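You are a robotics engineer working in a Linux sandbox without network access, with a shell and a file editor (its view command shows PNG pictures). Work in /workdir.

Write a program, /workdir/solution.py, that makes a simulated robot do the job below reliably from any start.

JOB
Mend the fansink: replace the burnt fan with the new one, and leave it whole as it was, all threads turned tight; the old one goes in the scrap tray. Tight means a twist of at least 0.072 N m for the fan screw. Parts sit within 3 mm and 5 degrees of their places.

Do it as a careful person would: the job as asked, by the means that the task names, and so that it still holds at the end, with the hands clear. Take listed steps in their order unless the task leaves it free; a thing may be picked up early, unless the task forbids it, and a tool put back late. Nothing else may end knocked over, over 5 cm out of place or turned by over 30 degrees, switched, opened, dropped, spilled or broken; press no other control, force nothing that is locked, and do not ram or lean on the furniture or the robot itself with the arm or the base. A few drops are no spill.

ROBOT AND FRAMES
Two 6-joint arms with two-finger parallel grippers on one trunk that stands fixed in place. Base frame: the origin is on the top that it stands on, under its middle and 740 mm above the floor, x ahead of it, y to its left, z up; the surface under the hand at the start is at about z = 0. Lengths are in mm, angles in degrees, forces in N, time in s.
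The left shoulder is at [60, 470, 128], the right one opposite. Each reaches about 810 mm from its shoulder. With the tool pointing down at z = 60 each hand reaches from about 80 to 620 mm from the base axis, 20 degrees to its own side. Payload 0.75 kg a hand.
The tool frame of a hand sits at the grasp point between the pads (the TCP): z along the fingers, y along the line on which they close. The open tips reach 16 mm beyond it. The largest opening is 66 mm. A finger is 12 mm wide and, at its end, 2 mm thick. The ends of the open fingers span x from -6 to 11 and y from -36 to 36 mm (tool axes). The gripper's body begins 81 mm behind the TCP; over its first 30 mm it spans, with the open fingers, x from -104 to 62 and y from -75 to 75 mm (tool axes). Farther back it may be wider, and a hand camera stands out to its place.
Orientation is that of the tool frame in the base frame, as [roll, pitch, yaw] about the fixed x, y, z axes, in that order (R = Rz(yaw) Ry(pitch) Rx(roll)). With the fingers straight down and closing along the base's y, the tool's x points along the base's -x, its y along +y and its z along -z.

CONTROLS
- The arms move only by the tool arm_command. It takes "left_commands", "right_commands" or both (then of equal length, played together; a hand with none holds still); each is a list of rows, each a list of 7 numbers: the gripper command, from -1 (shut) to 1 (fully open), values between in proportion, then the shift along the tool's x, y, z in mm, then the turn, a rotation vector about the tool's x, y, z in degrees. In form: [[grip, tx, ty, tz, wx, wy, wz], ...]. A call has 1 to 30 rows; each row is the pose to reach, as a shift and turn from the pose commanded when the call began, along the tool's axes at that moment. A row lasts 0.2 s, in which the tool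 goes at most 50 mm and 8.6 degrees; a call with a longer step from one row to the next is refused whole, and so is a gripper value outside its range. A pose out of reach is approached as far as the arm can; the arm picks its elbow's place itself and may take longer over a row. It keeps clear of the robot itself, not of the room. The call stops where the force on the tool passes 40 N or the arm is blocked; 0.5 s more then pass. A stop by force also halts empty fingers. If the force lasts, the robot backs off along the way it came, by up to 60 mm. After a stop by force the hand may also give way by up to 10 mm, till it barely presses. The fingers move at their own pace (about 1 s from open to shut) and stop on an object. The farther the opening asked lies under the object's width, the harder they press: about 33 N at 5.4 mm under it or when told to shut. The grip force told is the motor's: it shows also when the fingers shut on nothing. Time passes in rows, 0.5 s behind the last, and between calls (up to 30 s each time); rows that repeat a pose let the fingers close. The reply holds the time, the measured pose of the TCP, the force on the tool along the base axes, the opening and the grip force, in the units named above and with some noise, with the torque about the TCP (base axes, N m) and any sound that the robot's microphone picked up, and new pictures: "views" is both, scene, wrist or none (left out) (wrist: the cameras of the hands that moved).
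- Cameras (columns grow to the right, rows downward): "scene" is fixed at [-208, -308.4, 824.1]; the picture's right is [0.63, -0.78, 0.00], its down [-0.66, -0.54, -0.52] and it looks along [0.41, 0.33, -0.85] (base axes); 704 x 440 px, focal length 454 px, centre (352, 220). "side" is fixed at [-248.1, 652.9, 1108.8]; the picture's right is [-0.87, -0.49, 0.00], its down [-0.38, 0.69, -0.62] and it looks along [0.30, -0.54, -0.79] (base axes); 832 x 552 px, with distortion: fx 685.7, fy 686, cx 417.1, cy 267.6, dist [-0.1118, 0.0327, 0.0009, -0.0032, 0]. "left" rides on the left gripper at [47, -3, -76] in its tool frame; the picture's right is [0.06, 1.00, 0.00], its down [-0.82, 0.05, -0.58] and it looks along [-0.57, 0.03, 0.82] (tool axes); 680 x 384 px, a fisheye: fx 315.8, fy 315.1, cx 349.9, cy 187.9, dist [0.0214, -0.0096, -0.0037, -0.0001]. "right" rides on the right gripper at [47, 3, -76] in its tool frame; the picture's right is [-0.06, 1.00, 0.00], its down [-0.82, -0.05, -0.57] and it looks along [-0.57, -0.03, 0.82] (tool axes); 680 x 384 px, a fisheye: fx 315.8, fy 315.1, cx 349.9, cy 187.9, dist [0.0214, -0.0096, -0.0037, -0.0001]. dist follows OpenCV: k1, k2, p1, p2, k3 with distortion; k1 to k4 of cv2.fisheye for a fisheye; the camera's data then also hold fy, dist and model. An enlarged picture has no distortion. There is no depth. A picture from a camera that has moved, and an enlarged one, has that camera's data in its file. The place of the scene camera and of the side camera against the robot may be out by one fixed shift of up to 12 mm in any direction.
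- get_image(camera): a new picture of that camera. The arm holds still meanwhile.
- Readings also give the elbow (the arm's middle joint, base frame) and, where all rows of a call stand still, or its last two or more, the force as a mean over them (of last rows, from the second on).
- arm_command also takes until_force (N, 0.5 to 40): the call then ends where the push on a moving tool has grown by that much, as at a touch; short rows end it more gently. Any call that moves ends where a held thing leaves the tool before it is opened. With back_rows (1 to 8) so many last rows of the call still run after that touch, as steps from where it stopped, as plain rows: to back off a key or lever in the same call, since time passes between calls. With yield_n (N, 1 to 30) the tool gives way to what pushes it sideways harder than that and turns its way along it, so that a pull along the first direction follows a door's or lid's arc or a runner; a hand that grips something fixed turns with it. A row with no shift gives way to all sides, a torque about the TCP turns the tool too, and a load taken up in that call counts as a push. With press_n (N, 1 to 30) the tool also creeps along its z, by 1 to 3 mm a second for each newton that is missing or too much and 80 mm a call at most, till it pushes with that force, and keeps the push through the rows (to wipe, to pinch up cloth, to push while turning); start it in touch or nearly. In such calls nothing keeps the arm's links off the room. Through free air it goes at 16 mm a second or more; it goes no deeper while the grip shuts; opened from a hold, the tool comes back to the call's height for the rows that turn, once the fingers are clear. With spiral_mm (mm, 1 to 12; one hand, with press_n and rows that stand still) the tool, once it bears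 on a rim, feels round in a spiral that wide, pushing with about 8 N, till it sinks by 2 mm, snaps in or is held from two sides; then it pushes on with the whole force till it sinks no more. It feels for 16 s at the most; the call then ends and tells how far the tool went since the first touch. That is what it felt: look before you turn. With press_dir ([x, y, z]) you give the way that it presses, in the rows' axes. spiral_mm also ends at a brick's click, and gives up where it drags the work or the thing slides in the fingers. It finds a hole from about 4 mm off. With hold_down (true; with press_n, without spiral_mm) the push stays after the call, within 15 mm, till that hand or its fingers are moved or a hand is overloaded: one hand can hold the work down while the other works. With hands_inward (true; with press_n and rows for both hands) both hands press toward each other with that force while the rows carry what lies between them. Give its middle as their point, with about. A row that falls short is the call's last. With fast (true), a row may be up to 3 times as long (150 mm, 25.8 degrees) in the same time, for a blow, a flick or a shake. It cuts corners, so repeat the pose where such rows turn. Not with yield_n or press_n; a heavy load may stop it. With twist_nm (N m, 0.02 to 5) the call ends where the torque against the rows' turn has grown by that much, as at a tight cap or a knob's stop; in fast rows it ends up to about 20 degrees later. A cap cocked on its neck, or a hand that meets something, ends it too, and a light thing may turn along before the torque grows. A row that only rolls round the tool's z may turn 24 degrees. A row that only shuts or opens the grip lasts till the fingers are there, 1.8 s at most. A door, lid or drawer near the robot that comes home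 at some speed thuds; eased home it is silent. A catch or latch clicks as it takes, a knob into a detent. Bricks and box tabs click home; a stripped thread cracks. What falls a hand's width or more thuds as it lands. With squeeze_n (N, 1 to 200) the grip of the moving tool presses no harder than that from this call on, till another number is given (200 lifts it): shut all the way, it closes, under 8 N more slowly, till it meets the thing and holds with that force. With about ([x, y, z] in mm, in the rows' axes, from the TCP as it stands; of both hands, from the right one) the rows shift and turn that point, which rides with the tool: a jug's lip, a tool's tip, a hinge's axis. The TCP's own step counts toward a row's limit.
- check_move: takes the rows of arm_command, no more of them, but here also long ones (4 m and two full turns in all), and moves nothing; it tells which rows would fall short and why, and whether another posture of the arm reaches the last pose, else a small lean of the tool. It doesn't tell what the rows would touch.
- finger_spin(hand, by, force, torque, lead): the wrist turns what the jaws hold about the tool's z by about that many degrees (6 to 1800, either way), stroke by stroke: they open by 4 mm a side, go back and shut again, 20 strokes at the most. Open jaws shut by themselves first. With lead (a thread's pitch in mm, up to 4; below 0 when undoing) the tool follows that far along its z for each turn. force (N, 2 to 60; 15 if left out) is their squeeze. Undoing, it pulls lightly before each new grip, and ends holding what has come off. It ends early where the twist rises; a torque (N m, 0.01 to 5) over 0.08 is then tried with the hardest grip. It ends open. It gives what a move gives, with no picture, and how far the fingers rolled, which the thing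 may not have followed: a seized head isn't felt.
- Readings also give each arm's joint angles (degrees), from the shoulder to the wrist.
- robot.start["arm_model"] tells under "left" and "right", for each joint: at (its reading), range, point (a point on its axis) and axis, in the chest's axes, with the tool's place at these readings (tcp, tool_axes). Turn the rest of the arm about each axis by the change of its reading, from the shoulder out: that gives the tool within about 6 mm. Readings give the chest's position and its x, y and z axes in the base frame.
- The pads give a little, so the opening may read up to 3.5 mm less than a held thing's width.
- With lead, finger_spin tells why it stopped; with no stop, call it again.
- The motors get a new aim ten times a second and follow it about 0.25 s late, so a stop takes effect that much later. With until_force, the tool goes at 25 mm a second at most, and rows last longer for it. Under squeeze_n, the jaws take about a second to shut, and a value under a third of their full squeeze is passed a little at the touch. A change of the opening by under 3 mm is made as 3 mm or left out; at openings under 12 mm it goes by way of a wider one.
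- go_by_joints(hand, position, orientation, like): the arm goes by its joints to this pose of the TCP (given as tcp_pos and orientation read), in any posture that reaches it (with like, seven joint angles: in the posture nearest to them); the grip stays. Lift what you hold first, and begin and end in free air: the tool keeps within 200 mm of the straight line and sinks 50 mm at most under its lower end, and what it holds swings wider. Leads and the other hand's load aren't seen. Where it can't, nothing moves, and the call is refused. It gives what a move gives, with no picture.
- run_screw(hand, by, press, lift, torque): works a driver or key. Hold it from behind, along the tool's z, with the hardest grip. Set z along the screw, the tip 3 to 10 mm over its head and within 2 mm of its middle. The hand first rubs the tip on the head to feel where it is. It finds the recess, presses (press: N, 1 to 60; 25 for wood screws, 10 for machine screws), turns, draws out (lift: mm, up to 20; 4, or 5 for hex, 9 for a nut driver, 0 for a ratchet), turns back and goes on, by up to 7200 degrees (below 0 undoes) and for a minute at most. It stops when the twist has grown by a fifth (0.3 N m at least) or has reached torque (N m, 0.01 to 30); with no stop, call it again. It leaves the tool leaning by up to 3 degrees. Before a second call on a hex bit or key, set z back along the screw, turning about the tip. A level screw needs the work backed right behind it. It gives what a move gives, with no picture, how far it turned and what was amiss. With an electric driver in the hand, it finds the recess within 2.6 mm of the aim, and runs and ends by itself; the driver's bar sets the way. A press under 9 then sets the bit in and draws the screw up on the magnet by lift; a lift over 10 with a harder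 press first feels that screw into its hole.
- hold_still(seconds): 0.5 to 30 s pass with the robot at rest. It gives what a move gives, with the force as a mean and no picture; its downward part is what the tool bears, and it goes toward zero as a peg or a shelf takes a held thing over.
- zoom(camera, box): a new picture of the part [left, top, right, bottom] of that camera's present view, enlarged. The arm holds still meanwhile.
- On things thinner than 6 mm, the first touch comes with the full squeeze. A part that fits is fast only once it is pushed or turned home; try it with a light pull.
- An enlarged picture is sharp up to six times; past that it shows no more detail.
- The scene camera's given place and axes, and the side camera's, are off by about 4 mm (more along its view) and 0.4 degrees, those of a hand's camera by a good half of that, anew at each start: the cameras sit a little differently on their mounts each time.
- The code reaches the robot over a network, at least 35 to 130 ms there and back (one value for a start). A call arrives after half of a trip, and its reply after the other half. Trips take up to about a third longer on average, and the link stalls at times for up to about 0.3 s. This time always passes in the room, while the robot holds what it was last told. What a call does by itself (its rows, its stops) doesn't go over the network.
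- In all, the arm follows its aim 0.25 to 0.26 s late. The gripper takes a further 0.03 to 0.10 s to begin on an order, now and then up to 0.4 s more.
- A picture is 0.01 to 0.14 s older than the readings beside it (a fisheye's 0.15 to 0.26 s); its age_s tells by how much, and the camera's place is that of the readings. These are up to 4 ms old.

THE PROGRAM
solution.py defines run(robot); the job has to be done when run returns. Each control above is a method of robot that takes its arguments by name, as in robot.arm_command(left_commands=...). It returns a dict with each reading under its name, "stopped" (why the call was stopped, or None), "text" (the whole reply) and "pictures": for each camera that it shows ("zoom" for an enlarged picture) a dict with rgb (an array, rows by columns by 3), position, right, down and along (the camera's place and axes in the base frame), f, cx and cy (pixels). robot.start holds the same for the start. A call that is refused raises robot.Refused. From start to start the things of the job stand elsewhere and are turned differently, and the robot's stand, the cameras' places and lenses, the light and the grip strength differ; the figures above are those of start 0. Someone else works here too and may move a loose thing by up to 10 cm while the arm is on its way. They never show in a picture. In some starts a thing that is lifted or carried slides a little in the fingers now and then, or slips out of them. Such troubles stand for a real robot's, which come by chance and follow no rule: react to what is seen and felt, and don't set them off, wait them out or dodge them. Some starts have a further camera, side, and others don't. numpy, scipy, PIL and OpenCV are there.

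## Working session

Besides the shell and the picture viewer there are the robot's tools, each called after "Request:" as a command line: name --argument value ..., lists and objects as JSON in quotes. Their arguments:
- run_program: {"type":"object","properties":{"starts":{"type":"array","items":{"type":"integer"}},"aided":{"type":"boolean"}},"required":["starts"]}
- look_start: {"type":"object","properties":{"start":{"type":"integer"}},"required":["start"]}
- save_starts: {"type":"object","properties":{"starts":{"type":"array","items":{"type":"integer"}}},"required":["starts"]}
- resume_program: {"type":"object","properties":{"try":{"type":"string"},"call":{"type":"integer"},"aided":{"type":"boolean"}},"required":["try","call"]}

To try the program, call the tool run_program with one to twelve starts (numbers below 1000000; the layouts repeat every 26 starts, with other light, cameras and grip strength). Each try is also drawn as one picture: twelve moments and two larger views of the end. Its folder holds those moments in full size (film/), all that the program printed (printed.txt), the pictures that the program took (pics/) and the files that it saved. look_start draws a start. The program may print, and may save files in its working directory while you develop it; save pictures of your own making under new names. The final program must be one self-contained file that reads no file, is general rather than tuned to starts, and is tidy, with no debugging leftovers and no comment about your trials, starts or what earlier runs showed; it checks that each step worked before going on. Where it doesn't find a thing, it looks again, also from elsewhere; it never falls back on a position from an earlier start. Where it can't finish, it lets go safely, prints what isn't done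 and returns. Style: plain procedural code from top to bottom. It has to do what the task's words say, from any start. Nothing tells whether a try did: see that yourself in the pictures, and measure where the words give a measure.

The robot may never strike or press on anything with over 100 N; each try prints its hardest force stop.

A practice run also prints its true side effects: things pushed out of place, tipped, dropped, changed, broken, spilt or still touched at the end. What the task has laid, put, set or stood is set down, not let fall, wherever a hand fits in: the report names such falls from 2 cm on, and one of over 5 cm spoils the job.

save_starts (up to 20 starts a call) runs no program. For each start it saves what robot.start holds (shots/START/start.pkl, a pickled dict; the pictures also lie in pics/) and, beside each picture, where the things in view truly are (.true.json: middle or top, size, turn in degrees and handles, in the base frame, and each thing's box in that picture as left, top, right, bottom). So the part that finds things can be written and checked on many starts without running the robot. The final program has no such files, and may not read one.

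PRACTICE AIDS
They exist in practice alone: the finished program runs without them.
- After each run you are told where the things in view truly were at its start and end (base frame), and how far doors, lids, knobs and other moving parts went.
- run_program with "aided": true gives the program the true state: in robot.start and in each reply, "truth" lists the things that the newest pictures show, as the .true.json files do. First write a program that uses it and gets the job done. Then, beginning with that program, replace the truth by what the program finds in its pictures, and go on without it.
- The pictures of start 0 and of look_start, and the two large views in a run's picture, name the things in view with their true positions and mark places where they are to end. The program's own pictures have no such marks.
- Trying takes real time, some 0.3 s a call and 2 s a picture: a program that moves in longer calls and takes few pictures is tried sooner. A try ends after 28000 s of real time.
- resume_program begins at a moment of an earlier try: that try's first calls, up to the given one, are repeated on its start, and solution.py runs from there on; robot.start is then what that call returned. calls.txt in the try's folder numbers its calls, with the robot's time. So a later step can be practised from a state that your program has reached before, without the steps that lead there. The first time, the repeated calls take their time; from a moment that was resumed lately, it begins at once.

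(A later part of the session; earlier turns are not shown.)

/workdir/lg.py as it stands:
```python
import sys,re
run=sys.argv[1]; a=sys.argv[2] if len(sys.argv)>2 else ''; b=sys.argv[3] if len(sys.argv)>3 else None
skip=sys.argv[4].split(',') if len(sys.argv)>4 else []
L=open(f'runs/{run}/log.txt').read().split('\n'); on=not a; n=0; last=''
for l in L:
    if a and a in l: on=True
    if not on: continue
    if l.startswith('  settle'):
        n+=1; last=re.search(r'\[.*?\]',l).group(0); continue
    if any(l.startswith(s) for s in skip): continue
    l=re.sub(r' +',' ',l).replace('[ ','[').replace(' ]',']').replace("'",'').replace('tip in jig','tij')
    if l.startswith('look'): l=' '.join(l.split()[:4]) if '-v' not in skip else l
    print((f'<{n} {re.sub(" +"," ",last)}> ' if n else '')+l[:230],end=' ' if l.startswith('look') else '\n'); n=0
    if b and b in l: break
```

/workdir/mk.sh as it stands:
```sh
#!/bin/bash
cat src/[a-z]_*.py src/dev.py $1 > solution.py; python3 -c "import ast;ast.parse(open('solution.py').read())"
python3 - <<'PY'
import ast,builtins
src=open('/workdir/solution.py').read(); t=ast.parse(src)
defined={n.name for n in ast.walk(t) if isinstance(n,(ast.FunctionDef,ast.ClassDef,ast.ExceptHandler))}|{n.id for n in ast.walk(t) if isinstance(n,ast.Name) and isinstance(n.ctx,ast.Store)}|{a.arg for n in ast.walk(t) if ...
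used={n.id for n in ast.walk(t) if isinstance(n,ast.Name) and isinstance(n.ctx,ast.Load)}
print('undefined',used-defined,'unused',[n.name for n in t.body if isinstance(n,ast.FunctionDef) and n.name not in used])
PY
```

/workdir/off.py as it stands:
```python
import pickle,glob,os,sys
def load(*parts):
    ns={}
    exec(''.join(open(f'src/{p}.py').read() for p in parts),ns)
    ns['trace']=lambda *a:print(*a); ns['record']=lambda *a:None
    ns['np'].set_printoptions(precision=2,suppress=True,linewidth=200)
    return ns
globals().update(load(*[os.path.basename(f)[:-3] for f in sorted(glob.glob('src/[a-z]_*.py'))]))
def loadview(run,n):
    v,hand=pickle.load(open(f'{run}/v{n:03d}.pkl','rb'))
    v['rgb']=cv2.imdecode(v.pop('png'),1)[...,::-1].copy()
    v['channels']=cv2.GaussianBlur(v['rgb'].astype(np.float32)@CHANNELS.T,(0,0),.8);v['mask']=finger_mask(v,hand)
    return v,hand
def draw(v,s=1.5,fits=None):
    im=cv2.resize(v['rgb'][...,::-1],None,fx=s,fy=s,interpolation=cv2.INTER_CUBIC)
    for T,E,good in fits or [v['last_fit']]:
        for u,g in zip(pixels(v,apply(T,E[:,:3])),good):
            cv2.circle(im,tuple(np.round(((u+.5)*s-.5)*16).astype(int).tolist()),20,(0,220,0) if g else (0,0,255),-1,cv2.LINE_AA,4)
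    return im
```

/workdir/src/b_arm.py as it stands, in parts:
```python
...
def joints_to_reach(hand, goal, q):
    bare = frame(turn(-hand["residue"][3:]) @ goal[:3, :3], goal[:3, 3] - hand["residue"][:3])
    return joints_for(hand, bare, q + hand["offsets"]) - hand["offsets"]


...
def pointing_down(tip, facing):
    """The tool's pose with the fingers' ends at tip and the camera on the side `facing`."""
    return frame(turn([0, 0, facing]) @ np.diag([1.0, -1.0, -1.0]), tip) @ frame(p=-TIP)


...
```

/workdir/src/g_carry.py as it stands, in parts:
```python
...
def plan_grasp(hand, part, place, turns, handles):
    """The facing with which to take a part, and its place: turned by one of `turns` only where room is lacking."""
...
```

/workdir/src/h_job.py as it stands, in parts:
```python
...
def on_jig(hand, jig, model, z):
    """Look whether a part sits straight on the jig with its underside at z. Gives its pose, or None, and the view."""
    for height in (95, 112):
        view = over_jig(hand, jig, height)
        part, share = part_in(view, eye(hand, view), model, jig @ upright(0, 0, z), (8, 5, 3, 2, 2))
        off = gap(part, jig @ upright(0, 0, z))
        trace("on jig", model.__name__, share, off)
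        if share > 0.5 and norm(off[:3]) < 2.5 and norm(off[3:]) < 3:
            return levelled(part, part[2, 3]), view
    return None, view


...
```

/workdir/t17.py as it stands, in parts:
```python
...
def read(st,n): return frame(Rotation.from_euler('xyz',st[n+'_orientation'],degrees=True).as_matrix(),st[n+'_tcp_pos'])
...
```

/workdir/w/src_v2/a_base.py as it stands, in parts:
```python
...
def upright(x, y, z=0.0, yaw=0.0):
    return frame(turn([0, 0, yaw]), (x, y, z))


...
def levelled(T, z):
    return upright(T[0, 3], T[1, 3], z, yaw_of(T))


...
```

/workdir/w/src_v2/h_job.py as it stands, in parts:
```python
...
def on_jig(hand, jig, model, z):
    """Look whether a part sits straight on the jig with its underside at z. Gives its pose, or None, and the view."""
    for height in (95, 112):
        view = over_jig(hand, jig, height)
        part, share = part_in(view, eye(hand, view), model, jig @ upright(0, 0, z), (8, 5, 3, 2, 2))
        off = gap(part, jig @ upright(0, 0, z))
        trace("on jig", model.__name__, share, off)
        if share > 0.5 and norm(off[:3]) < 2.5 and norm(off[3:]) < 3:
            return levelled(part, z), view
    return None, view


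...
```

```bash
cd /workdir && python3 - <<'E'
def sub(f,a,b):
    s=open('src/'+f).read(); assert s.count(a)==1,(f,a,s.count(a)); open('src/'+f,'w').write(s.replace(a,b))
sub('h_job.py','''            return levelled(part, part[2, 3]), view
    return None''','''            return levelled(part, z), view
    return None''')
E
./mk.sh; cat > t65.py <<'E'
from off import *
import json
left,right,jig,corners=pickle.load(open(f'runs/022_start10/s1.pkl','rb'))
right['offsets']*=0; right['residue']*=0
right['q']=joints_to_reach(right,pointing_down((120,-220,90),180),right['q'])
for s in sorted(int(d) for d in os.listdir('shots') if d.isdigit()):
    T={}
    for f in glob.glob(f'shots/{s}/pics/*.true.json'):
        d=json.load(open(f))
        for t in (d if isinstance(d,list) else d.get('things',d)):
            if 'centre' in t: T[t['name']]=t
    x,y,_=T['new fan']['centre']; jy=T['burnt fan']['centre'][1]; part=upright(x,y,0,T['new fan']['yaw']+90); place=upright(110,jy,38,0.1)
    H=[(-10,jy-233)]
    print(s,end=' ')
    plan_grasp(right,part,place,(90,-90,180),H)
for yaw in (90,180,-90): plan_grasp(right,upright(110,0,38,yaw),upright(110,0,38),(90,-90,180),[])
for yaw in (0,90,-90): plan_grasp(left,upright(80,220,29,yaw),upright(110,0,63),(180,),[])
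E
python3 t65.py | cut -c1-50 | paste - - -
```

```text
undefined set() unused ['run']
0 plan 179.0 0 -1.0	1 plan 286.0 0 106.0	2 plan 223.0 0 43.0
3 plan 337.0 0 157.0	4 plan 129.00000000000003 0 -140.99999999999997	6 plan 276.0 0 96.00000000000001
7 plan 192.0 0 12.0	8 plan 175.0 0 -5.0	9 plan 131.0 0 -49.00000000000001
10 plan 243.0 0 63.0	11 plan 38.0 0 128.0	12 plan 339.0 0 159.0
13 plan 134.0 0 -46.0	16 plan 179.0 0 -1.0	17 plan 245.0 0 -25.0
19 plan 164.0 90 74.0	21 plan 211.0 0 31.0	22 plan 151.0 0 -29.000000000000004
23 plan 352.0 0 172.0	24 plan 205.0 0 25.0	25 plan 40.0 0 -140.0
26 plan 179.0 0 -1.0	31 plan 112.0 0 -158.0	plan 270.0 0 89.99999999999999
plan 180.0 -90 180.0	plan 180.0 0 -89.99999999999999	plan 180.0 0 0.0
plan 180.0 0 89.99999999999999	plan 90.00000000000001 0 -89.99999999999999	
```

Request:
run_program --starts '[32,49,45,29,27,38,40,41,44,46,31,37]' --aided true

```text
start 32: the program ran to its end; ended at 635 s after 514 calls; force stops 0; side effects: none; picture: runs/023_start32/film.png
truly, at the start (base frame, mm): server heat sink middle [110.0, 0.0, 39.0], turned -90.0 degrees; new fan middle [99.0, -296.0, 13.0], turned 6.0 degrees; finger guard middle [110.0, 0.0, 66.0], turned -90.0 degrees; fan screw middle [86.0, 24.0, 54.0], turned -90.0 degrees; fan screw middle [134.0, -25.0, 54.0], turned -90.0 degrees; burnt fan middle [110.0, 0.0, 51.0], turned -90.0 degrees; scrap tray top [54.0, 206.0, 4.0], turned -81.0 degrees; cold plate leaflet middle [336.0, -210.0, 133.0], turned 90.0 degrees; fansink leaflet middle [330.0, 289.0, 133.0], turned -101.0 degrees; short cross screwdriver middle [-10.0, -233.0, 69.0], turned -90.0 degrees; scrap tray middle [54.0, 206.0, 18.0], turned -81.0 degrees; copper base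 plate middle [580.0, -160.0, 9.0], turned 90.0 degrees; dust cap middle [535.0, 171.0, 10.0], turned 90.0 degrees; manifold block middle [580.0, -305.0, 8.0], turned 90.0 degrees
truly, at the end (base frame, mm): server heat sink middle [110.0, 0.0, 39.0], turned -91.0 degrees; new fan middle [110.0, 0.0, 51.0], turned -91.0 degrees; finger guard middle [110.0, 0.0, 66.0], turned -91.0 degrees; fan screw middle [86.0, 25.0, 54.0], turned 128.0 degrees; fan screw middle [134.0, -25.0, 54.0], turned 128.0 degrees; burnt fan middle [55.0, 207.0, 17.0], turned -90.0 degrees; scrap tray top [54.0, 206.0, 4.0], turned -81.0 degrees; short cross screwdriver middle [-10.0, -233.0, 69.0], turned -90.0 degrees; scrap tray middle [54.0, 206.0, 18.0], turned -81.0 degrees; fansink leaflet middle [330.0, 289.0, 133.0], turned -101.0 degrees; cold plate leaflet middle [336.0, -210.0, 133.0], turned 90.0 degrees
The fansink is mended.

start 49: the program ran to its end; ended at 689 s after 533 calls; force stops 0; side effects: none; picture: runs/023_start49/film.png
truly, at the start (base frame, mm): server heat sink middle [110.0, 0.0, 39.0], turned -90.0 degrees; new fan middle [153.0, -171.0, 13.0], turned 82.0 degrees; finger guard middle [110.0, 0.0, 66.0], turned -90.0 degrees; burnt fan middle [110.0, 0.0, 51.0], turned -90.0 degrees; scrap tray top [52.0, 222.0, 4.0], turned -128.0 degrees; fansink leaflet middle [281.0, 286.0, 133.0], turned -91.0 degrees; dust cap middle [535.0, 171.0, 10.0], turned 90.0 degrees; dust cap middle [535.0, 229.0, 10.0], turned 90.0 degrees; cold plate leaflet middle [336.0, -210.0, 133.0], turned 90.0 degrees; hose fitting middle [615.0, 176.0, 23.0], turned 90.0 degrees; hex driver middle [601.0, 341.0, 69.0], turned 90.0 degrees;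 hose fitting middle [615.0, 224.0, 23.0], turned 90.0 degrees; manifold block middle [580.0, -305.0, 8.0], turned 90.0 degrees; socket screw middle [695.0, 155.0, 18.0], turned 90.0 degrees; skived fin insert middle [695.0, 50.0, 7.0], turned 90.0 degrees; scrap tray middle [52.0, 222.0, 18.0], turned -128.0 degrees
truly, at the end (base frame, mm): server heat sink middle [110.0, 0.0, 39.0], turned -91.0 degrees; new fan middle [110.0, 0.0, 51.0], turned -91.0 degrees; finger guard middle [110.0, 0.0, 66.0], turned -90.0 degrees; fan screw middle [86.0, 25.0, 54.0], turned 107.0 degrees; fan screw middle [134.0, -25.0, 54.0], turned 120.0 degrees; burnt fan middle [50.0, 217.0, 17.0], turned -90.0 degrees; scrap tray top [52.0, 222.0, 4.0], turned -128.0 degrees; short cross screwdriver middle [-10.0, -233.0, 69.0], turned -90.0 degrees; fansink leaflet middle [281.0, 286.0, 133.0], turned -91.0 degrees; scrap tray middle [52.0, 222.0, 18.0], turned -128.0 degrees; cold plate leaflet middle [336.0, -210.0, 133.0], turned 90.0 degrees
The fansink is mended.

start 45: the program ran to its end; ended at 745 s after 599 calls; force stops 0; side effects: none; picture: runs/023_start45/film.png
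truly, at the start (base frame, mm): server heat sink middle [110.0, 0.0, 39.0], turned -90.0 degrees; new fan middle [67.0, -248.0, 13.0], turned -16.0 degrees; finger guard middle [110.0, 0.0, 66.0], turned -90.0 degrees; burnt fan middle [110.0, 0.0, 51.0], turned -90.0 degrees; fansink leaflet middle [316.0, 294.0, 133.0], turned -74.0 degrees; cold plate leaflet middle [336.0, -210.0, 133.0], turned 90.0 degrees; dust cap middle [535.0, 171.0, 10.0], turned 90.0 degrees; dust cap middle [535.0, 229.0, 10.0], turned 90.0 degrees; manifold block middle [580.0, -305.0, 8.0], turned 90.0 degrees; hose fitting middle [615.0, 176.0, 23.0], turned 90.0 degrees; hose fitting middle [615.0, 224.0, 23.0], turned 90.0 degrees; scrap tray middle [45.0, 205.0, 18.0], turned -65.0 degrees; hex driver middle [601.0, 341.0, 69.0], turned 90.0 degrees; copper base plate middle [580.0, -160.0, 9.0], turned 90.0 degrees; skived fin insert middle [695.0, 50.0, 7.0], turned 90.0 degrees
truly, at the end (base frame, mm): server heat sink middle [110.0, 0.0, 39.0], turned -90.0 degrees; new fan middle [110.0, 0.0, 50.0], turned -91.0 degrees; finger guard middle [110.0, 0.0, 66.0], turned -91.0 degrees; fan screw middle [86.0, 25.0, 54.0], turned 123.0 degrees; fan screw middle [134.0, -25.0, 54.0], turned 136.0 degrees; burnt fan middle [48.0, 204.0, 17.0], turned -90.0 degrees; scrap tray top [45.0, 205.0, 4.0], turned -65.0 degrees; short cross screwdriver middle [-10.0, -233.0, 69.0], turned -90.0 degrees; fansink leaflet middle [316.0, 294.0, 133.0], turned -74.0 degrees; scrap tray middle [45.0, 205.0, 18.0], turned -65.0 degrees; cold plate leaflet middle [336.0, -210.0, 133.0], turned 90.0 degrees
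The fansink is mended.

start 29: the simulator could not run this start; take another

start 27: the simulator could not run this start; take another

start 38: the program ran to its end; ended at 676 s after 527 calls; force stops 0; side effects: none; picture: runs/023_start38/film.png
truly, at the start (base frame, mm): server heat sink middle [110.0, 0.0, 39.0], turned -90.0 degrees; new fan middle [165.0, -188.0, 13.0], turned 69.0 degrees; finger guard middle [110.0, 0.0, 66.0], turned -90.0 degrees; burnt fan middle [110.0, 0.0, 51.0], turned -90.0 degrees; scrap tray top [30.0, 239.0, 4.0], turned -103.0 degrees; cold plate leaflet middle [336.0, -210.0, 133.0], turned 90.0 degrees; fansink leaflet middle [291.0, 347.0, 133.0], turned -101.0 degrees; dust cap middle [535.0, 229.0, 10.0], turned 90.0 degrees; dust cap middle [535.0, 171.0, 10.0], turned 90.0 degrees; hex driver middle [601.0, 341.0, 69.0], turned 90.0 degrees; copper base plate middle [580.0, -160.0, 9.0], turned 90.0 degrees; hose fitting middle [615.0, 224.0, 23.0], turned 90.0 degrees; hose fitting middle [615.0, 176.0, 23.0], turned 90.0 degrees; manifold block middle [580.0, -305.0, 8.0], turned 90.0 degrees; scrap tray middle [30.0, 239.0, 18.0], turned -103.0 degrees; short cross screwdriver middle [-10.0, -233.0, 69.0], turned -90.0 degrees
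truly, at the end (base frame, mm): server heat sink middle [110.0, 0.0, 39.0], turned -90.0 degrees; new fan middle [110.0, 0.0, 50.0], turned -90.0 degrees; finger guard middle [110.0, 0.0, 66.0], turned -90.0 degrees; fan screw middle [85.0, 24.0, 54.0], turned 116.0 degrees; fan screw middle [134.0, -25.0, 54.0], turned 132.0 degrees; burnt fan middle [26.0, 236.0, 17.0], turned -91.0 degrees; scrap tray top [30.0, 239.0, 4.0], turned -103.0 degrees; short cross screwdriver middle [-10.0, -233.0, 69.0], turned -90.0 degrees; fansink leaflet middle [291.0, 347.0, 133.0], turned -101.0 degrees; scrap tray middle [30.0, 239.0, 18.0], turned -103.0 degrees; cold plate leaflet middle [336.0, -210.0, 133.0], turned 90.0 degrees
The fansink is mended.

start 40: the program ran to its end; ended at 662 s after 517 calls; force stops 0; side effects: none; picture: runs/023_start40/film.png
truly, at the start (base frame, mm): server heat sink middle [110.0, 0.0, 39.0], turned -90.0 degrees; new fan middle [119.0, -133.0, 13.0], turned 170.0 degrees; finger guard middle [110.0, 0.0, 66.0], turned -90.0 degrees; fan screw middle [86.0, 24.0, 54.0], turned -90.0 degrees; fan screw middle [134.0, -25.0, 54.0], turned -90.0 degrees; burnt fan middle [110.0, 0.0, 51.0], turned -90.0 degrees; scrap tray top [106.0, 186.0, 4.0], turned -89.0 degrees; cold plate leaflet middle [336.0, -210.0, 133.0], turned 90.0 degrees; fansink leaflet middle [325.0, 282.0, 133.0], turned -88.0 degrees; copper base plate middle [580.0, -160.0, 9.0], turned 90.0 degrees; dust cap middle [535.0, 171.0, 10.0], turned 90.0 degrees; scrap tray middle [106.0, 186.0, 18.0], turned -89.0 degrees; dust cap middle [535.0, 229.0, 10.0], turned 90.0 degrees; manifold block middle [580.0, -305.0, 8.0], turned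 90.0 degrees; hose fitting middle [615.0, 176.0, 23.0], turned 90.0 degrees; hose fitting middle [615.0, 224.0, 23.0], turned 90.0 degrees
truly, at the end (base frame, mm): server heat sink middle [110.0, 0.0, 39.0], turned -90.0 degrees; new fan middle [110.0, 0.0, 50.0], turned -90.0 degrees; finger guard middle [110.0, 0.0, 66.0], turned -90.0 degrees; fan screw middle [85.0, 24.0, 54.0], turned 140.0 degrees; fan screw middle [134.0, -25.0, 54.0], turned 134.0 degrees; burnt fan middle [111.0, 187.0, 17.0], turned -90.0 degrees; scrap tray top [106.0, 186.0, 4.0], turned -89.0 degrees; short cross screwdriver middle [-10.0, -233.0, 69.0], turned -90.0 degrees; fansink leaflet middle [325.0, 282.0, 133.0], turned -88.0 degrees; scrap tray middle [106.0, 186.0, 18.0], turned -89.0 degrees; cold plate leaflet middle [336.0, -210.0, 133.0], turned 90.0 degrees
The fansink is mended.

start 41: the program ran to its end; ended at 679 s after 564 calls; force stops 0; side effects: none; picture: runs/023_start41/film.png
truly, at the start (base frame, mm): server heat sink middle [110.0, 0.0, 39.0], turned -90.0 degrees; new fan middle [95.0, -197.0, 13.0], turned -79.0 degrees; finger guard middle [110.0, 0.0, 66.0], turned -90.0 degrees; fan screw middle [134.0, -25.0, 54.0], turned -90.0 degrees; burnt fan middle [110.0, 0.0, 51.0], turned -90.0 degrees; scrap tray top [7.0, 257.0, 4.0], turned -106.0 degrees; cold plate leaflet middle [336.0, -210.0, 133.0], turned 90.0 degrees; fansink leaflet middle [284.0, 320.0, 133.0], turned -97.0 degrees; copper base plate middle [580.0, -160.0, 9.0], turned 90.0 degrees; hex driver middle [602.0, 340.0, 69.0], turned 90.0 degrees; manifold block middle [580.0, -305.0, 8.0], turned 90.0 degrees; scrap tray middle [7.0, 257.0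, 18.0], turned -106.0 degrees; short cross screwdriver middle [-10.0, -233.0, 69.0], turned -90.0 degrees; hose fitting middle [615.0, 176.0, 23.0], turned 90.0 degrees; hose fitting middle [615.0, 224.0, 23.0], turned 90.0 degrees; fibre gasket middle [685.0, -160.0, 18.0], turned 90.0 degrees
truly, at the end (base frame, mm): server heat sink middle [110.0, 0.0, 39.0], turned -90.0 degrees; new fan middle [110.0, 0.0, 50.0], turned -90.0 degrees; finger guard middle [110.0, 0.0, 66.0], turned -90.0 degrees; fan screw middle [85.0, 25.0, 54.0], turned 123.0 degrees; fan screw middle [134.0, -25.0, 54.0], turned 101.0 degrees; burnt fan middle [9.0, 256.0, 17.0], turned -90.0 degrees; scrap tray top [7.0, 257.0, 4.0], turned -106.0 degrees; short cross screwdriver middle [-10.0, -233.0, 69.0], turned -90.0 degrees; fansink leaflet middle [284.0, 320.0, 133.0], turned -97.0 degrees; scrap tray middle [7.0, 257.0, 18.0], turned -106.0 degrees; cold plate leaflet middle [336.0, -210.0, 133.0], turned 90.0 degrees
The fansink is mended.

start 44: the simulator could not run this start; take another

start 46: the program ran to its end; ended at 696 s after 547 calls; force stops 0; side effects: none; picture: runs/023_start46/film.png
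truly, at the start (base frame, mm): server heat sink middle [110.0, 0.0, 39.0], turned -90.0 degrees; new fan middle [164.0, -176.0, 13.0], turned -175.0 degrees; finger guard middle [110.0, 0.0, 66.0], turned -90.0 degrees; fan screw middle [86.0, 24.0, 54.0], turned -90.0 degrees; fan screw middle [134.0, -25.0, 54.0], turned -90.0 degrees; burnt fan middle [110.0, 0.0, 51.0], turned -90.0 degrees; scrap tray top [108.0, 237.0, 4.0], turned -90.0 degrees; cold plate leaflet middle [336.0, -210.0, 133.0], turned 90.0 degrees; fansink leaflet middle [298.0, 331.0, 133.0], turned -89.0 degrees; dust cap middle [535.0, 171.0, 10.0], turned 90.0 degrees; scrap tray middle [108.0, 237.0, 18.0], turned -90.0 degrees; dust cap middle [535.0, 229.0, 10.0], turned 90.0 degrees; copper base plate middle [580.0, -160.0, 9.0], turned 90.0 degrees; hex driver middle [602.0, 340.0, 69.0], turned 90.0 degrees; manifold block middle [580.0, -305.0, 8.0], turned 90.0 degrees; hose fitting middle [615.0, 176.0, 23.0], turned 90.0 degrees
truly, at the end (base frame, mm): server heat sink middle [110.0, 0.0, 39.0], turned -90.0 degrees; new fan middle [110.0, 0.0, 51.0], turned -90.0 degrees; finger guard middle [110.0, 0.0, 66.0], turned -90.0 degrees; fan screw middle [85.0, 25.0, 54.0], turned 119.0 degrees; fan screw middle [134.0, -24.0, 54.0], turned 133.0 degrees; burnt fan middle [107.0, 236.0, 17.0], turned -90.0 degrees; scrap tray top [108.0, 237.0, 4.0], turned -90.0 degrees; short cross screwdriver middle [-10.0, -233.0, 69.0], turned -90.0 degrees; fansink leaflet middle [298.0, 331.0, 133.0], turned -89.0 degrees; scrap tray middle [108.0, 237.0, 18.0], turned -90.0 degrees; cold plate leaflet middle [336.0, -210.0, 133.0], turned 90.0 degrees
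The fansink is mended.

start 31: the program ran to its end; ended at 651 s after 523 calls; force stops 0; side effects: none; picture: runs/023_start31/film.png
truly, at the start (base frame, mm): server heat sink middle [110.0, 0.0, 39.0], turned -90.0 degrees; new fan middle [117.0, -168.0, 13.0], turned 112.0 degrees; finger guard middle [110.0, 0.0, 66.0], turned -90.0 degrees; burnt fan middle [110.0, 0.0, 51.0], turned -90.0 degrees; scrap tray top [59.0, 185.0, 4.0], turned -97.0 degrees; cold plate leaflet middle [336.0, -210.0, 133.0], turned 90.0 degrees; fansink leaflet middle [381.0, 242.0, 133.0], turned -88.0 degrees; copper base plate middle [580.0, -160.0, 9.0], turned 90.0 degrees; scrap tray middle [59.0, 185.0, 18.0], turned -97.0 degrees; hose fitting middle [615.0, 224.0, 23.0], turned 90.0 degrees; hex driver middle [602.0, 340.0, 69.0], turned 90.0 degrees; manifold block middle [580.0, -305.0, 8.0], turned 90.0 degrees; short cross screwdriver middle [-10.0, -233.0, 69.0], turned -90.0 degrees; fibre gasket middle [685.0, -160.0, 18.0], turned 90.0 degrees; skived fin insert middle [695.0, -25.0, 7.0], turned 90.0 degrees; skived fin insert middle [695.0, 50.0, 7.0], turned 90.0 degrees
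truly, at the end (base frame, mm): server heat sink middle [110.0, 0.0, 39.0], turned -91.0 degrees; new fan middle [110.0, 0.0, 51.0], turned -91.0 degrees; finger guard middle [110.0, 0.0, 66.0], turned -91.0 degrees; fan screw middle [86.0, 25.0, 54.0], turned 124.0 degrees; fan screw middle [134.0, -25.0, 54.0], turned 128.0 degrees; burnt fan middle [55.0, 186.0, 17.0], turned -91.0 degrees; scrap tray top [59.0, 185.0, 4.0], turned -97.0 degrees; short cross screwdriver middle [-10.0, -233.0, 69.0], turned -90.0 degrees; scrap tray middle [59.0, 185.0, 18.0], turned -97.0 degrees; cold plate leaflet middle [336.0, -210.0, 133.0], turned 90.0 degrees; fansink leaflet middle [381.0, 242.0, 133.0], turned -88.0 degrees
The fansink is mended.

start 37: the program ran to its end; ended at 689 s after 555 calls; force stops 0; side effects: none; picture: runs/023_start37/film.png
truly, at the start (base frame, mm): server heat sink middle [110.0, 0.0, 39.0], turned -90.0 degrees; new fan middle [114.0, -269.0, 13.0], turned 38.0 degrees; finger guard middle [110.0, 0.0, 66.0], turned -90.0 degrees; fan screw middle [86.0, 24.0, 54.0], turned -90.0 degrees; fan screw middle [134.0, -25.0, 54.0], turned -90.0 degrees; burnt fan middle [110.0, 0.0, 51.0], turned -90.0 degrees; scrap tray top [60.0, 229.0, 4.0], turned -112.0 degrees; cold plate leaflet middle [336.0, -210.0, 133.0], turned 90.0 degrees; fansink leaflet middle [298.0, 258.0, 133.0], turned -93.0 degrees; dust cap middle [535.0, 171.0, 10.0], turned 90.0 degrees; dust cap middle [535.0, 229.0, 10.0], turned 90.0 degrees; copper base plate middle [580.0, -160.0, 9.0], turned 90.0 degrees; manifold block middle [580.0, -305.0, 8.0], turned 90.0 degrees; hose fitting middle [615.0, 176.0, 23.0], turned 90.0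 degrees; hose fitting middle [615.0, 224.0, 23.0], turned 90.0 degrees; hex driver middle [602.0, 340.0, 69.0], turned 90.0 degrees
truly, at the end (base frame, mm): server heat sink middle [110.0, 0.0, 39.0], turned -91.0 degrees; new fan middle [110.0, 0.0, 51.0], turned -91.0 degrees; finger guard middle [110.0, 0.0, 66.0], turned -91.0 degrees; fan screw middle [86.0, 25.0, 54.0], turned 135.0 degrees; fan screw middle [134.0, -25.0, 54.0], turned 135.0 degrees; burnt fan middle [67.0, 231.0, 17.0], turned -90.0 degrees; scrap tray top [60.0, 229.0, 4.0], turned -112.0 degrees; short cross screwdriver middle [-10.0, -233.0, 69.0], turned -90.0 degrees; fansink leaflet middle [298.0, 258.0, 133.0], turned -93.0 degrees; scrap tray middle [60.0, 229.0, 18.0], turned -112.0 degrees; cold plate leaflet middle [336.0, -210.0, 133.0], turned 90.0 degrees
The fansink is mended.
```

```bash
cd /workdir && ls runs | tail -13 | tr '\n' ' '; echo; grep -H "LOST\|TROUBLE\|^plan\|^entered\|^home\|^set down" runs/023_start*/log.txt | sed 's/runs.023_//; s/.log.txt//; s/  */ /g' | cut -c1-110; grep -h "^NOTE" runs/023_start*/log.txt | sed 's/.* w [0-9.]* //' | sed 's/[0-9.-]\+/N/g' | sort | uniq -c | sort -rn | head | cut -c1-250
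```

```text
022_start24 022_start25 022_start3 022_start6 023_start31 023_start32 023_start37 023_start38 023_start40 023_start41 023_start45 023_start46 023_start49 
start31:set down [-0.27 1.71 0.09 0.13 0.04 0.04] [ 0.8 4.2 13.5]
start31:plan 111.69 0 -158.31
start31:entered True [ -0.15 0.31 -28.58 0.15 0.01 -0.06] [-1.1 -6.1 0.7]
start31:home [-0.32 0.38 -0.31 0.04 0.17 -0.07] [-0.17 1.69 5.42]
start31:plan 178.88 0 -1.12
start31:entered True [ 0.14 0.38 -28.94 -0.28 -0.17 -0.05] [-1.1 4.8 0.6]
start31:home [ 0.08 0.67 0.09 -0.07 -0.3 -0. ] [ 1.49 -12.84 4.38]
start32:set down [ 0.21 2.02 -0.43 0.18 0.06 0.28] [ 1.1 0.1 25.8]
start32:plan 276.56 0 96.56
start32:entered True [ 0.16 0.65 -25.41 0.84 -0. -0.07] [-2.3 -3.9 -6.4]
start32:home [-0.18 0.19 -0.53 0.44 -0.14 0.27] [0.4 4.85 6.74]
start32:plan 180.53 0 0.53
start32:entered True [ 0.02 0.11 -29.86 -0.1 -0.08 -0.15] [ 0. -0.6 3.2]
start32:home [ 0. 0.3 -0.43 -0.3 -0.1 -0.05] [ 0.82 -9.71 3.44]
start37:set down [ 0.06 0.28 0.21 0.05 -0.03 0.29] [-1.8 8. 21. ]
start37:plan 36.52 0 126.52
start37:LOST a part slipped out of the fingers
start37:plan 183.94 0 -86.06
start37:entered True [ -0.02 0.41 -27.09 0.4 -0.1 -0.04] [0.8 0.8 4.2]
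start37:home [-0.17 -0.38 -0.78 0.07 0.09 0.01] [ 0.34 3.68 -0.23]
start37:plan 178.8 0 -1.2
start37:entered True [ -0.17 -0.48 -27.63 -0.3 -0.03 -0.03] [ 1.5 -11.7 1.8]
start37:home [ 0.32 -0.17 -0.26 -0.19 -0.18 0.15] [-1.12 2.75 2.83]
start38:set down [-0.34 -0.5 0.53 -0.36 -0.12 -0.19] [-0.5 6.3 14.5]
start38:plan 337.14 0 157.14
start38:entered True [ 0.14 0.32 -26.06 0.11 0.09 0.21] [-1.2 -3.8 2.2]
start38:home [ 0.07 -0.46 -0.39 0.16 -0.01 -0.02] [0.22 7.15 3.71]
start38:plan 177.04 0 -2.96
start38:entered True [ -0.04 0.12 -30.16 0.15 -0.06 0.12] [-1.1 3.1 2.7]
start38:home [ 0.13 0.22 -0.52 0.14 -0.1 0.08] [ 0.55 -0.44 3.96]
start40:set down [ 0.13 0.36 0.6 -0.09 0.14 -0.08] [-2.5 3.3 7. ]
start40:plan 172.31 0 -97.69
start40:entered True [ -0.23 0.06 -25.16 0.02 -0.01 0.05] [ 0.3 10. 1.5]
start40:home [ 0.26 -0.24 -0.34 0.14 0.03 -0.04] [-0.19 1.73 7.15]
start40:plan 181.94 0 1.94
start40:entered True [ -0.07 0.14 -27.73 -0.36 -0.06 -0. ] [ 1.4 -14.6 1.1]
start40:home [ 0.24 0.09 -0.39 -0.14 -0.24 -0.12] [ 0.41 -2.49 3.41]
start41:set down [ 0.5 0.91 -0.22 0.16 -0.05 0.01] [ 2.6 8.7 33.5]
start41:plan 194.7 0 14.7
start41:entered True [ 0.06 -0.09 -26.77 0.02 -0.04 -0.11] [1. 4.9 3.3]
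start41:home [ 0.44 0.2 -0.71 0.37 -0.94 0. ] [-0.66 -6.8 1.63]
start41:plan 183.33 0 3.33
start41:entered True [ 0.4 -0.06 -27.62 -0.17 -0.04 0.05] [0.6 1.8 1.9]
start41:home [ 0.28 0.4 -0.31 -0.15 0.07 0.03] [ 0.39 -3.06 4.41]
start45:set down [ 0.03 1.04 0.3 -0.01 -0.15 0.06] [-1.6 1.4 14.6]
start45:plan 165.82 90 75.82
start45:entered True [ 0.29 0.34 -23.33 0.4 0.02 -0.05] [ 0.5 11.2 -2.4]
start45:home [-0.15 0.28 -0.18 0.34 0.29 -0.01] [-0.56 -0.07 0.43]
start45:plan 272.28 0 92.28
start45:entered True [ 0.54 -0.19 -26.22 0.27 -0.18 0.01] [0.5 8.9 0.1]
start45:home [-0.11 -0.09 -0.29 0.08 -0.01 -0.03] [0.31 0.68 3.58]
start45:plan 181.95 0 1.95
start45:entered True [ 0.71 -0.67 -28.52 -0.32 -0.01 -0.27] [ 1. -2.5 4.4]
start45:home [ 0.22 -0.35 -0.52 -0. -0.13 0.02] [-0.09 -0.27 4.24]
start46:set down [-0.18 1.42 0.24 0.18 0.1 0.1 ] [ 0.1 4.6 15.7]
start46:plan 96.92 0 -83.08
start46:entered True [ 0.04 -0.08 -25.75 0.24 -0.05 -0.01] [ 0.6 16.1 -0.3]
start46:home [ 0.16 -0.32 -0.15 -0.16 0.12 -0.12] [-0.19 2.57 6.68]
start46:plan 182.22 0 2.22
start46:entered True [ -0.28 -0.6 -28.39 -0.16 -0. -0.01] [ 0.3 -3.7 3.3]
start46:home [-0.34 0.08 -0.08 -0.41 -0.12 0.08] [ 0.78 -4.85 2.86]
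start49:set down [ 0.38 2.88 -0.03 0.46 0.18 0.21] [-0.4 1.6 30.2]
start49:plan 351.54 0 171.54
start49:entered True [ -0.01 -0.03 -26.17 0.23 -0.14 -0.03] [-0.3 5.8 -1.4]
start49:home [-0.13 -0.12 -0.71 0.16 -0.07 0.12] [-0.55 -5.52 3.53]
start49:plan 179.67 0 -0.33
start49:entered True [ 0.3 -0.44 -29.35 -0.14 -0.04 0.17] [ 0.5 -1.5 3.5]
start49:home [ 0.48 0.09 -0.12 -0.07 -0.16 -0.01] [ 0.02 -3.43 8.66]
   2853 None ["right joints allow a turn about the tool's z of: [N, N]"]
    881 None ["left joints allow a turn about the tool's z of: [N, N]"]
      1 stopped in row N (right hand): the held thing left the tool; the commanded pose is now the measured one ["right joints allow a turn about the tool's z of: [N, N]", 'stopped in row N (right hand): the held thing left the tool; the commanded po
```

```bash
cd /workdir && python3 lg.py 023_start37 "SAVE s2" "SAVE s3" mount,locate | grep -v "joints allow a turn about the tools z of: \[[0-9., -]*\]\"\]$" | cut -c1-260 | head -40; grep -n "held thing left" -B3 runs/023_start37/log.txt | cut -c1-200; grep -n "w 59\|w 58\|w 0\." runs/023_start37/calls.txt | head -3; sed -n 1,3p runs/023_start37/calls.txt | cut -c1-200
```

```text
SAVE s2.pkl t 288.9
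look 25 t 298.1 seek new fan 0.92 [113.08 -268.31 4.33] 36.29
look 26 t 302.4 closely fan_edges 1.0 [113.61 -269.51 0.9] 36.52
blades [0.05, 0.97, 0.0, 0.03]
plan 36.52 0 126.52
look 27 t 313.1 take 0.91 [0.29 0.25 -0.5 -0. -0. -0.09]
look 28 t 321.9 load 0.88 [-0.28 -0.96 -0.04 -0.29 0.09 -0.11] [(w fan, 114, -268, 13, 38, 0), (guard, 67, 230, 33, -90, 0), (screw, 41, 255, 24, 136, 0), (screw, 90, 206, 24, 132, 0), (t fan, 67, 230, 17, -90, 0)]
NOTE t 332.7 right tip [149.91 -104.82 95.53] w 0.0 stopped in row 30 (right hand): the held thing left the tool; the commanded pose is now the measured one ["right joints allow a turn about the tools z of: [100.0, -240.0]", stopp
LOST a part slipped out of the fingers
look 29 t 337.2 on jig fan_edges 0.28 [0.35 -0.06 -0.27 -0. -0. 0.02]
look 30 t 339.5 on jig fan_edges 0.29 [-3.25 -0.25 2.32 -0. -0. -0.02]
look 31 t 345.0 seek new fan 0.88 [148.92 -108.9 3.98] 3.95
look 32 t 349.4 closely fan_edges 0.99 [148.61 -107.85 0.72] 3.94
blades [0.0, 0.03, 0.05, 0.92]
plan 183.94 0 -86.06
look 33 t 353.5 take 0.91 [0.04 -0.02 -0.34 -0. -0. 0.05]
look 34 t 363.5 load 0.89 [-0.11 -1.42 -0.03 -0.03 -0.06 -0.19] [(w fan, 148, -108, 13, -175, 0), (guard, 67, 230, 33, -90, 0), (screw, 41, 255, 24, 136, 0), (screw, 90, 206, 24, 132, 0), (t fan, 67, 230, 17, -90, 0)]
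look 35 t 370.4 load 0.88 [-0.02 0.01 0.02 -0. -0.02 0.] [(w fan, 111, -1, 88, -90, 1), (guard, 67, 230, 33, -90, 0), (screw, 41, 255, 24, 136, 0), (screw, 90, 206, 24, 132, 0), (t fan, 67, 230, 17, -90, 0)]
<1 [0.13 0.31 0.41]> look 36 t 374.7 load 0.88 [0. -0. -0. 0.02 -0.03 0.] [(w fan, 110, 0, 84, -90, 0), (guard, 67, 230, 33, -90, 0), (screw, 41, 255, 24, 136, 0), (screw, 90, 206, 24, 132, 0), (t fan, 67, 230, 17, -90, 0)]
<1 [-0.02 0.41 -0.59]> entered True [-0.02 0.41 -27.09 0.4 -0.1 -0.04] [0.8 0.8 4.2]
<1 [-0.13 -0.36 -0.8 ]> look 37 t 389.1 load 0.76 [-0.02 -0.04 0.01 0.07 -0.03 0.01] [(w fan, 110, 1, 51, -90, 0), (guard, 67, 230, 33, -90, 0), (screw, 41, 255, 24, 136, 0), (screw, 90, 206, 24, 132, 0), (t fan, 67, 230, 17, -90, 0)]
home [-0.17 -0.38 -0.78 0.07 0.09 0.01] [0.34 3.68 -0.23]
look 38 t 398.3 on jig fan_edges 0.97 [0.05 0.58 0.49 0. 0.01 -0.]
blades [0.75, 0.02, 0.08, 0.13]
SAVE s3.pkl t 403.8
411-look 28 t 321.9 right tip [ 111.64 -269.54   14.14] facing 36.64 w 59.1
412-load 0.88 [-0.28 -0.96 -0.04 -0.29  0.09 -0.11] [('w fan', 114, -268, 13, 38, 0), ('guard', 67, 230, 33, -90, 0), ('screw', 41, 255, 24, 136, 0), ('screw', 90, 206, 24, 132, 0), ('t fan', 67, 230,
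413-NOTE t 325.1 right tip [ 111.18 -271.15   97.45] w 59.1 None ["right joints allow a turn about the tool's z of: [310.0, -30.0]"]
414:NOTE t 332.7 right tip [ 149.91 -104.82   95.53] w 0.0 stopped in row 30 (right hand): the held thing left the tool; the commanded pose is now the measured one ["right joints allow a turn about th
1 1.6 s arm_command
2 3.2 s arm_command
3 5.4 s arm_command
```

View /workdir/runs/023_start37/film.png

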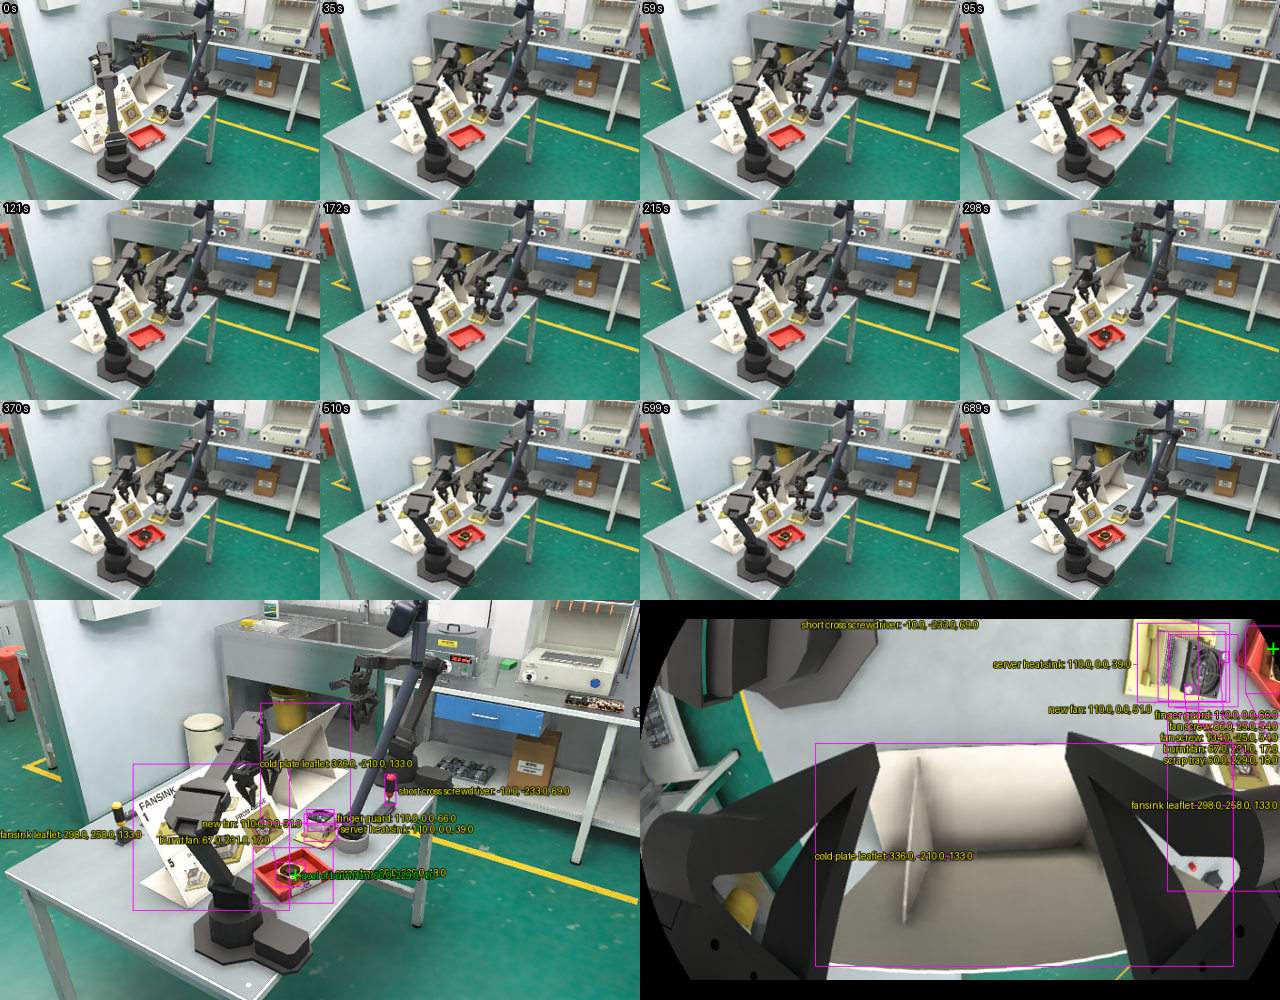

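```bash
cd /workdir && ls x*.py | tr '\n' ' '; cat emb.py; for s in 41 46; do grep "SAVE" runs/023_start$s/log.txt | tr '\n' ' '; echo; done; tail -3 runs/023_start41/calls.txt; python3 lg.py 023_start41 "SAVE s4" "xxxx" mount,locate,NOTE,guard,look | cut -c1-200 | tail -32; grep -l "squeeze_n" x*.py
```

```text
x0.py x1.py x2.py x3.py x4.py x5.py x6.py import sys,base64
print('\nimport base64\nSTATE = pickle.loads(base64.b64decode("%s"))\n'%base64.b64encode(open(sys.argv[1],'rb').read()).decode())
SAVE s1.pkl t 254.2 SAVE s2.pkl t 316.9 SAVE s3.pkl t 381.7 SAVE s4.pkl t 436.7 
SAVE s1.pkl t 224.1 SAVE s2.pkl t 290.3 SAVE s3.pkl t 367.8 SAVE s4.pkl t 431.2 
562 674.4 s zoom
563 675.9 s arm_command
564 678.6 s arm_command
head out 0.45 believed 0.33 0.93 [0.26 0.22]
alike 0.95
head out 0.36 believed 0.33 0.94 [0.12 0.46]
<10 [-0.45 -0.35 0.43]> stroke 155.56 True miss [-0.14 -0.12 0.83] w 7.8 33.1 [(screw, 86, 25, 57, -9, 0), (screw, 134, -25, 54, 101, 0)]
<4 [0.81 0.08 0.06]> stroke 155.56 True miss [0.81 0.02 0.73] w 7.8 32.9 [(screw, 85, 24, 57, -164, 0), (screw, 134, -25, 54, 101, 0)]
<3 [-0.31 -0.17 0.17]> stroke 155.56 True miss [-0.5 -0.07 0.07] w 7.7 33.3 [(screw, 86, 25, 56, 41, 0), (screw, 134, -25, 54, 101, 0)]
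<3 [-0.43 0.26 -0.26]> stroke 155.56 True miss [0.41 -0.09 -0.57] w 7.5 32.8 [(screw, 85, 24, 56, -113, 0), (screw, 134, -25, 54, 101, 0)]
<5 [ 0.08 -0.08 -0.3 ]> stroke 155.56 True miss [-0.03 0.25 -0.8] w 7.5 33.2 [(screw, 85, 25, 56, 92, 1), (screw, 134, -24, 54, 101, 1)]
<4 [-0.33 0.06 -0.53]> stroke 155.56 True miss [0.08 -0.33 -0.14] w 7.5 32.5 [(screw, 86, 25, 55, -62, 0), (screw, 135, -25, 54, 101, 0)]
stroke 155.56 True miss [-0.48 0.05 0.22] w 7.7 32.6 [(screw, 86, 25, 55, 143, 0), (screw, 135, -24, 54, 101, 0)]
stroke 155.56 True miss [-0.08 0.2 -0.12] w 7.5 33.4 [(screw, 86, 24, 55, -10, 0), (screw, 135, -25, 54, 101, 0)]
stroke 155.56 True miss [-0.41 0.27 -0.17] w 7.8 33.0 [(screw, 86, 25, 54, -164, 0), (screw, 135, -25, 54, 101, 0)]
head out 0.3 believed 0.08 0.88 [-0.05 0.14]
head out 0.42 believed 0.3 0.95 [0.06 -0.06]
stroke 32.0 True miss [0.17 -0.45 -0.42] w 7.5 32.9 [(screw, 86, 25, 54, 165, 0), (screw, 134, -24, 54, 101, 0)]
head out 0.34 believed 0.24 0.95 [-0.26 0.09]
alike 0.46
stroke 32.0 True miss [-0.31 -0.17 -0.46] w 7.5 33.0 [(screw, 86, 25, 54, 135, 0), (screw, 134, -25, 54, 101, 0)]
head out 0.25 believed 0.17 0.95 [0.11 -0.14]
alike 0.4
stroke 32.0 True miss [0.1 0.03 -0.67] w 7.5 33.1 [(screw, 86, 25, 54, 124, 0), (screw, 134, -25, 54, 101, 0)]
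head out 0.19 believed 0.11 0.94 [-0.06 -0.09]
alike 0.63
stroke 32.0 True miss [0.25 -0.09 -0.22] w 7.5 33.0 [(screw, 86, 25, 54, 124, 0), (screw, 134, -25, 54, 101, 0)]
head out 0.17 believed 0.05 0.92 [-0.14 0.09]
alike 0.98
stroke 32.0 True miss [-0.08 -0.46 -0.18] w 7.5 32.8 [(screw, 85, 25, 54, 123, 0), (screw, 134, -25, 54, 101, 0)]
head out 0.18 believed 0.0 0.88 [-0.42 0.16]
alike 0.98
head out 0.03 believed 0.0 0.92 [0.01 0.08]
on jig guard_edges 0.72 [-0.4 -0.4 0.02 0. -0. -0.31]
```

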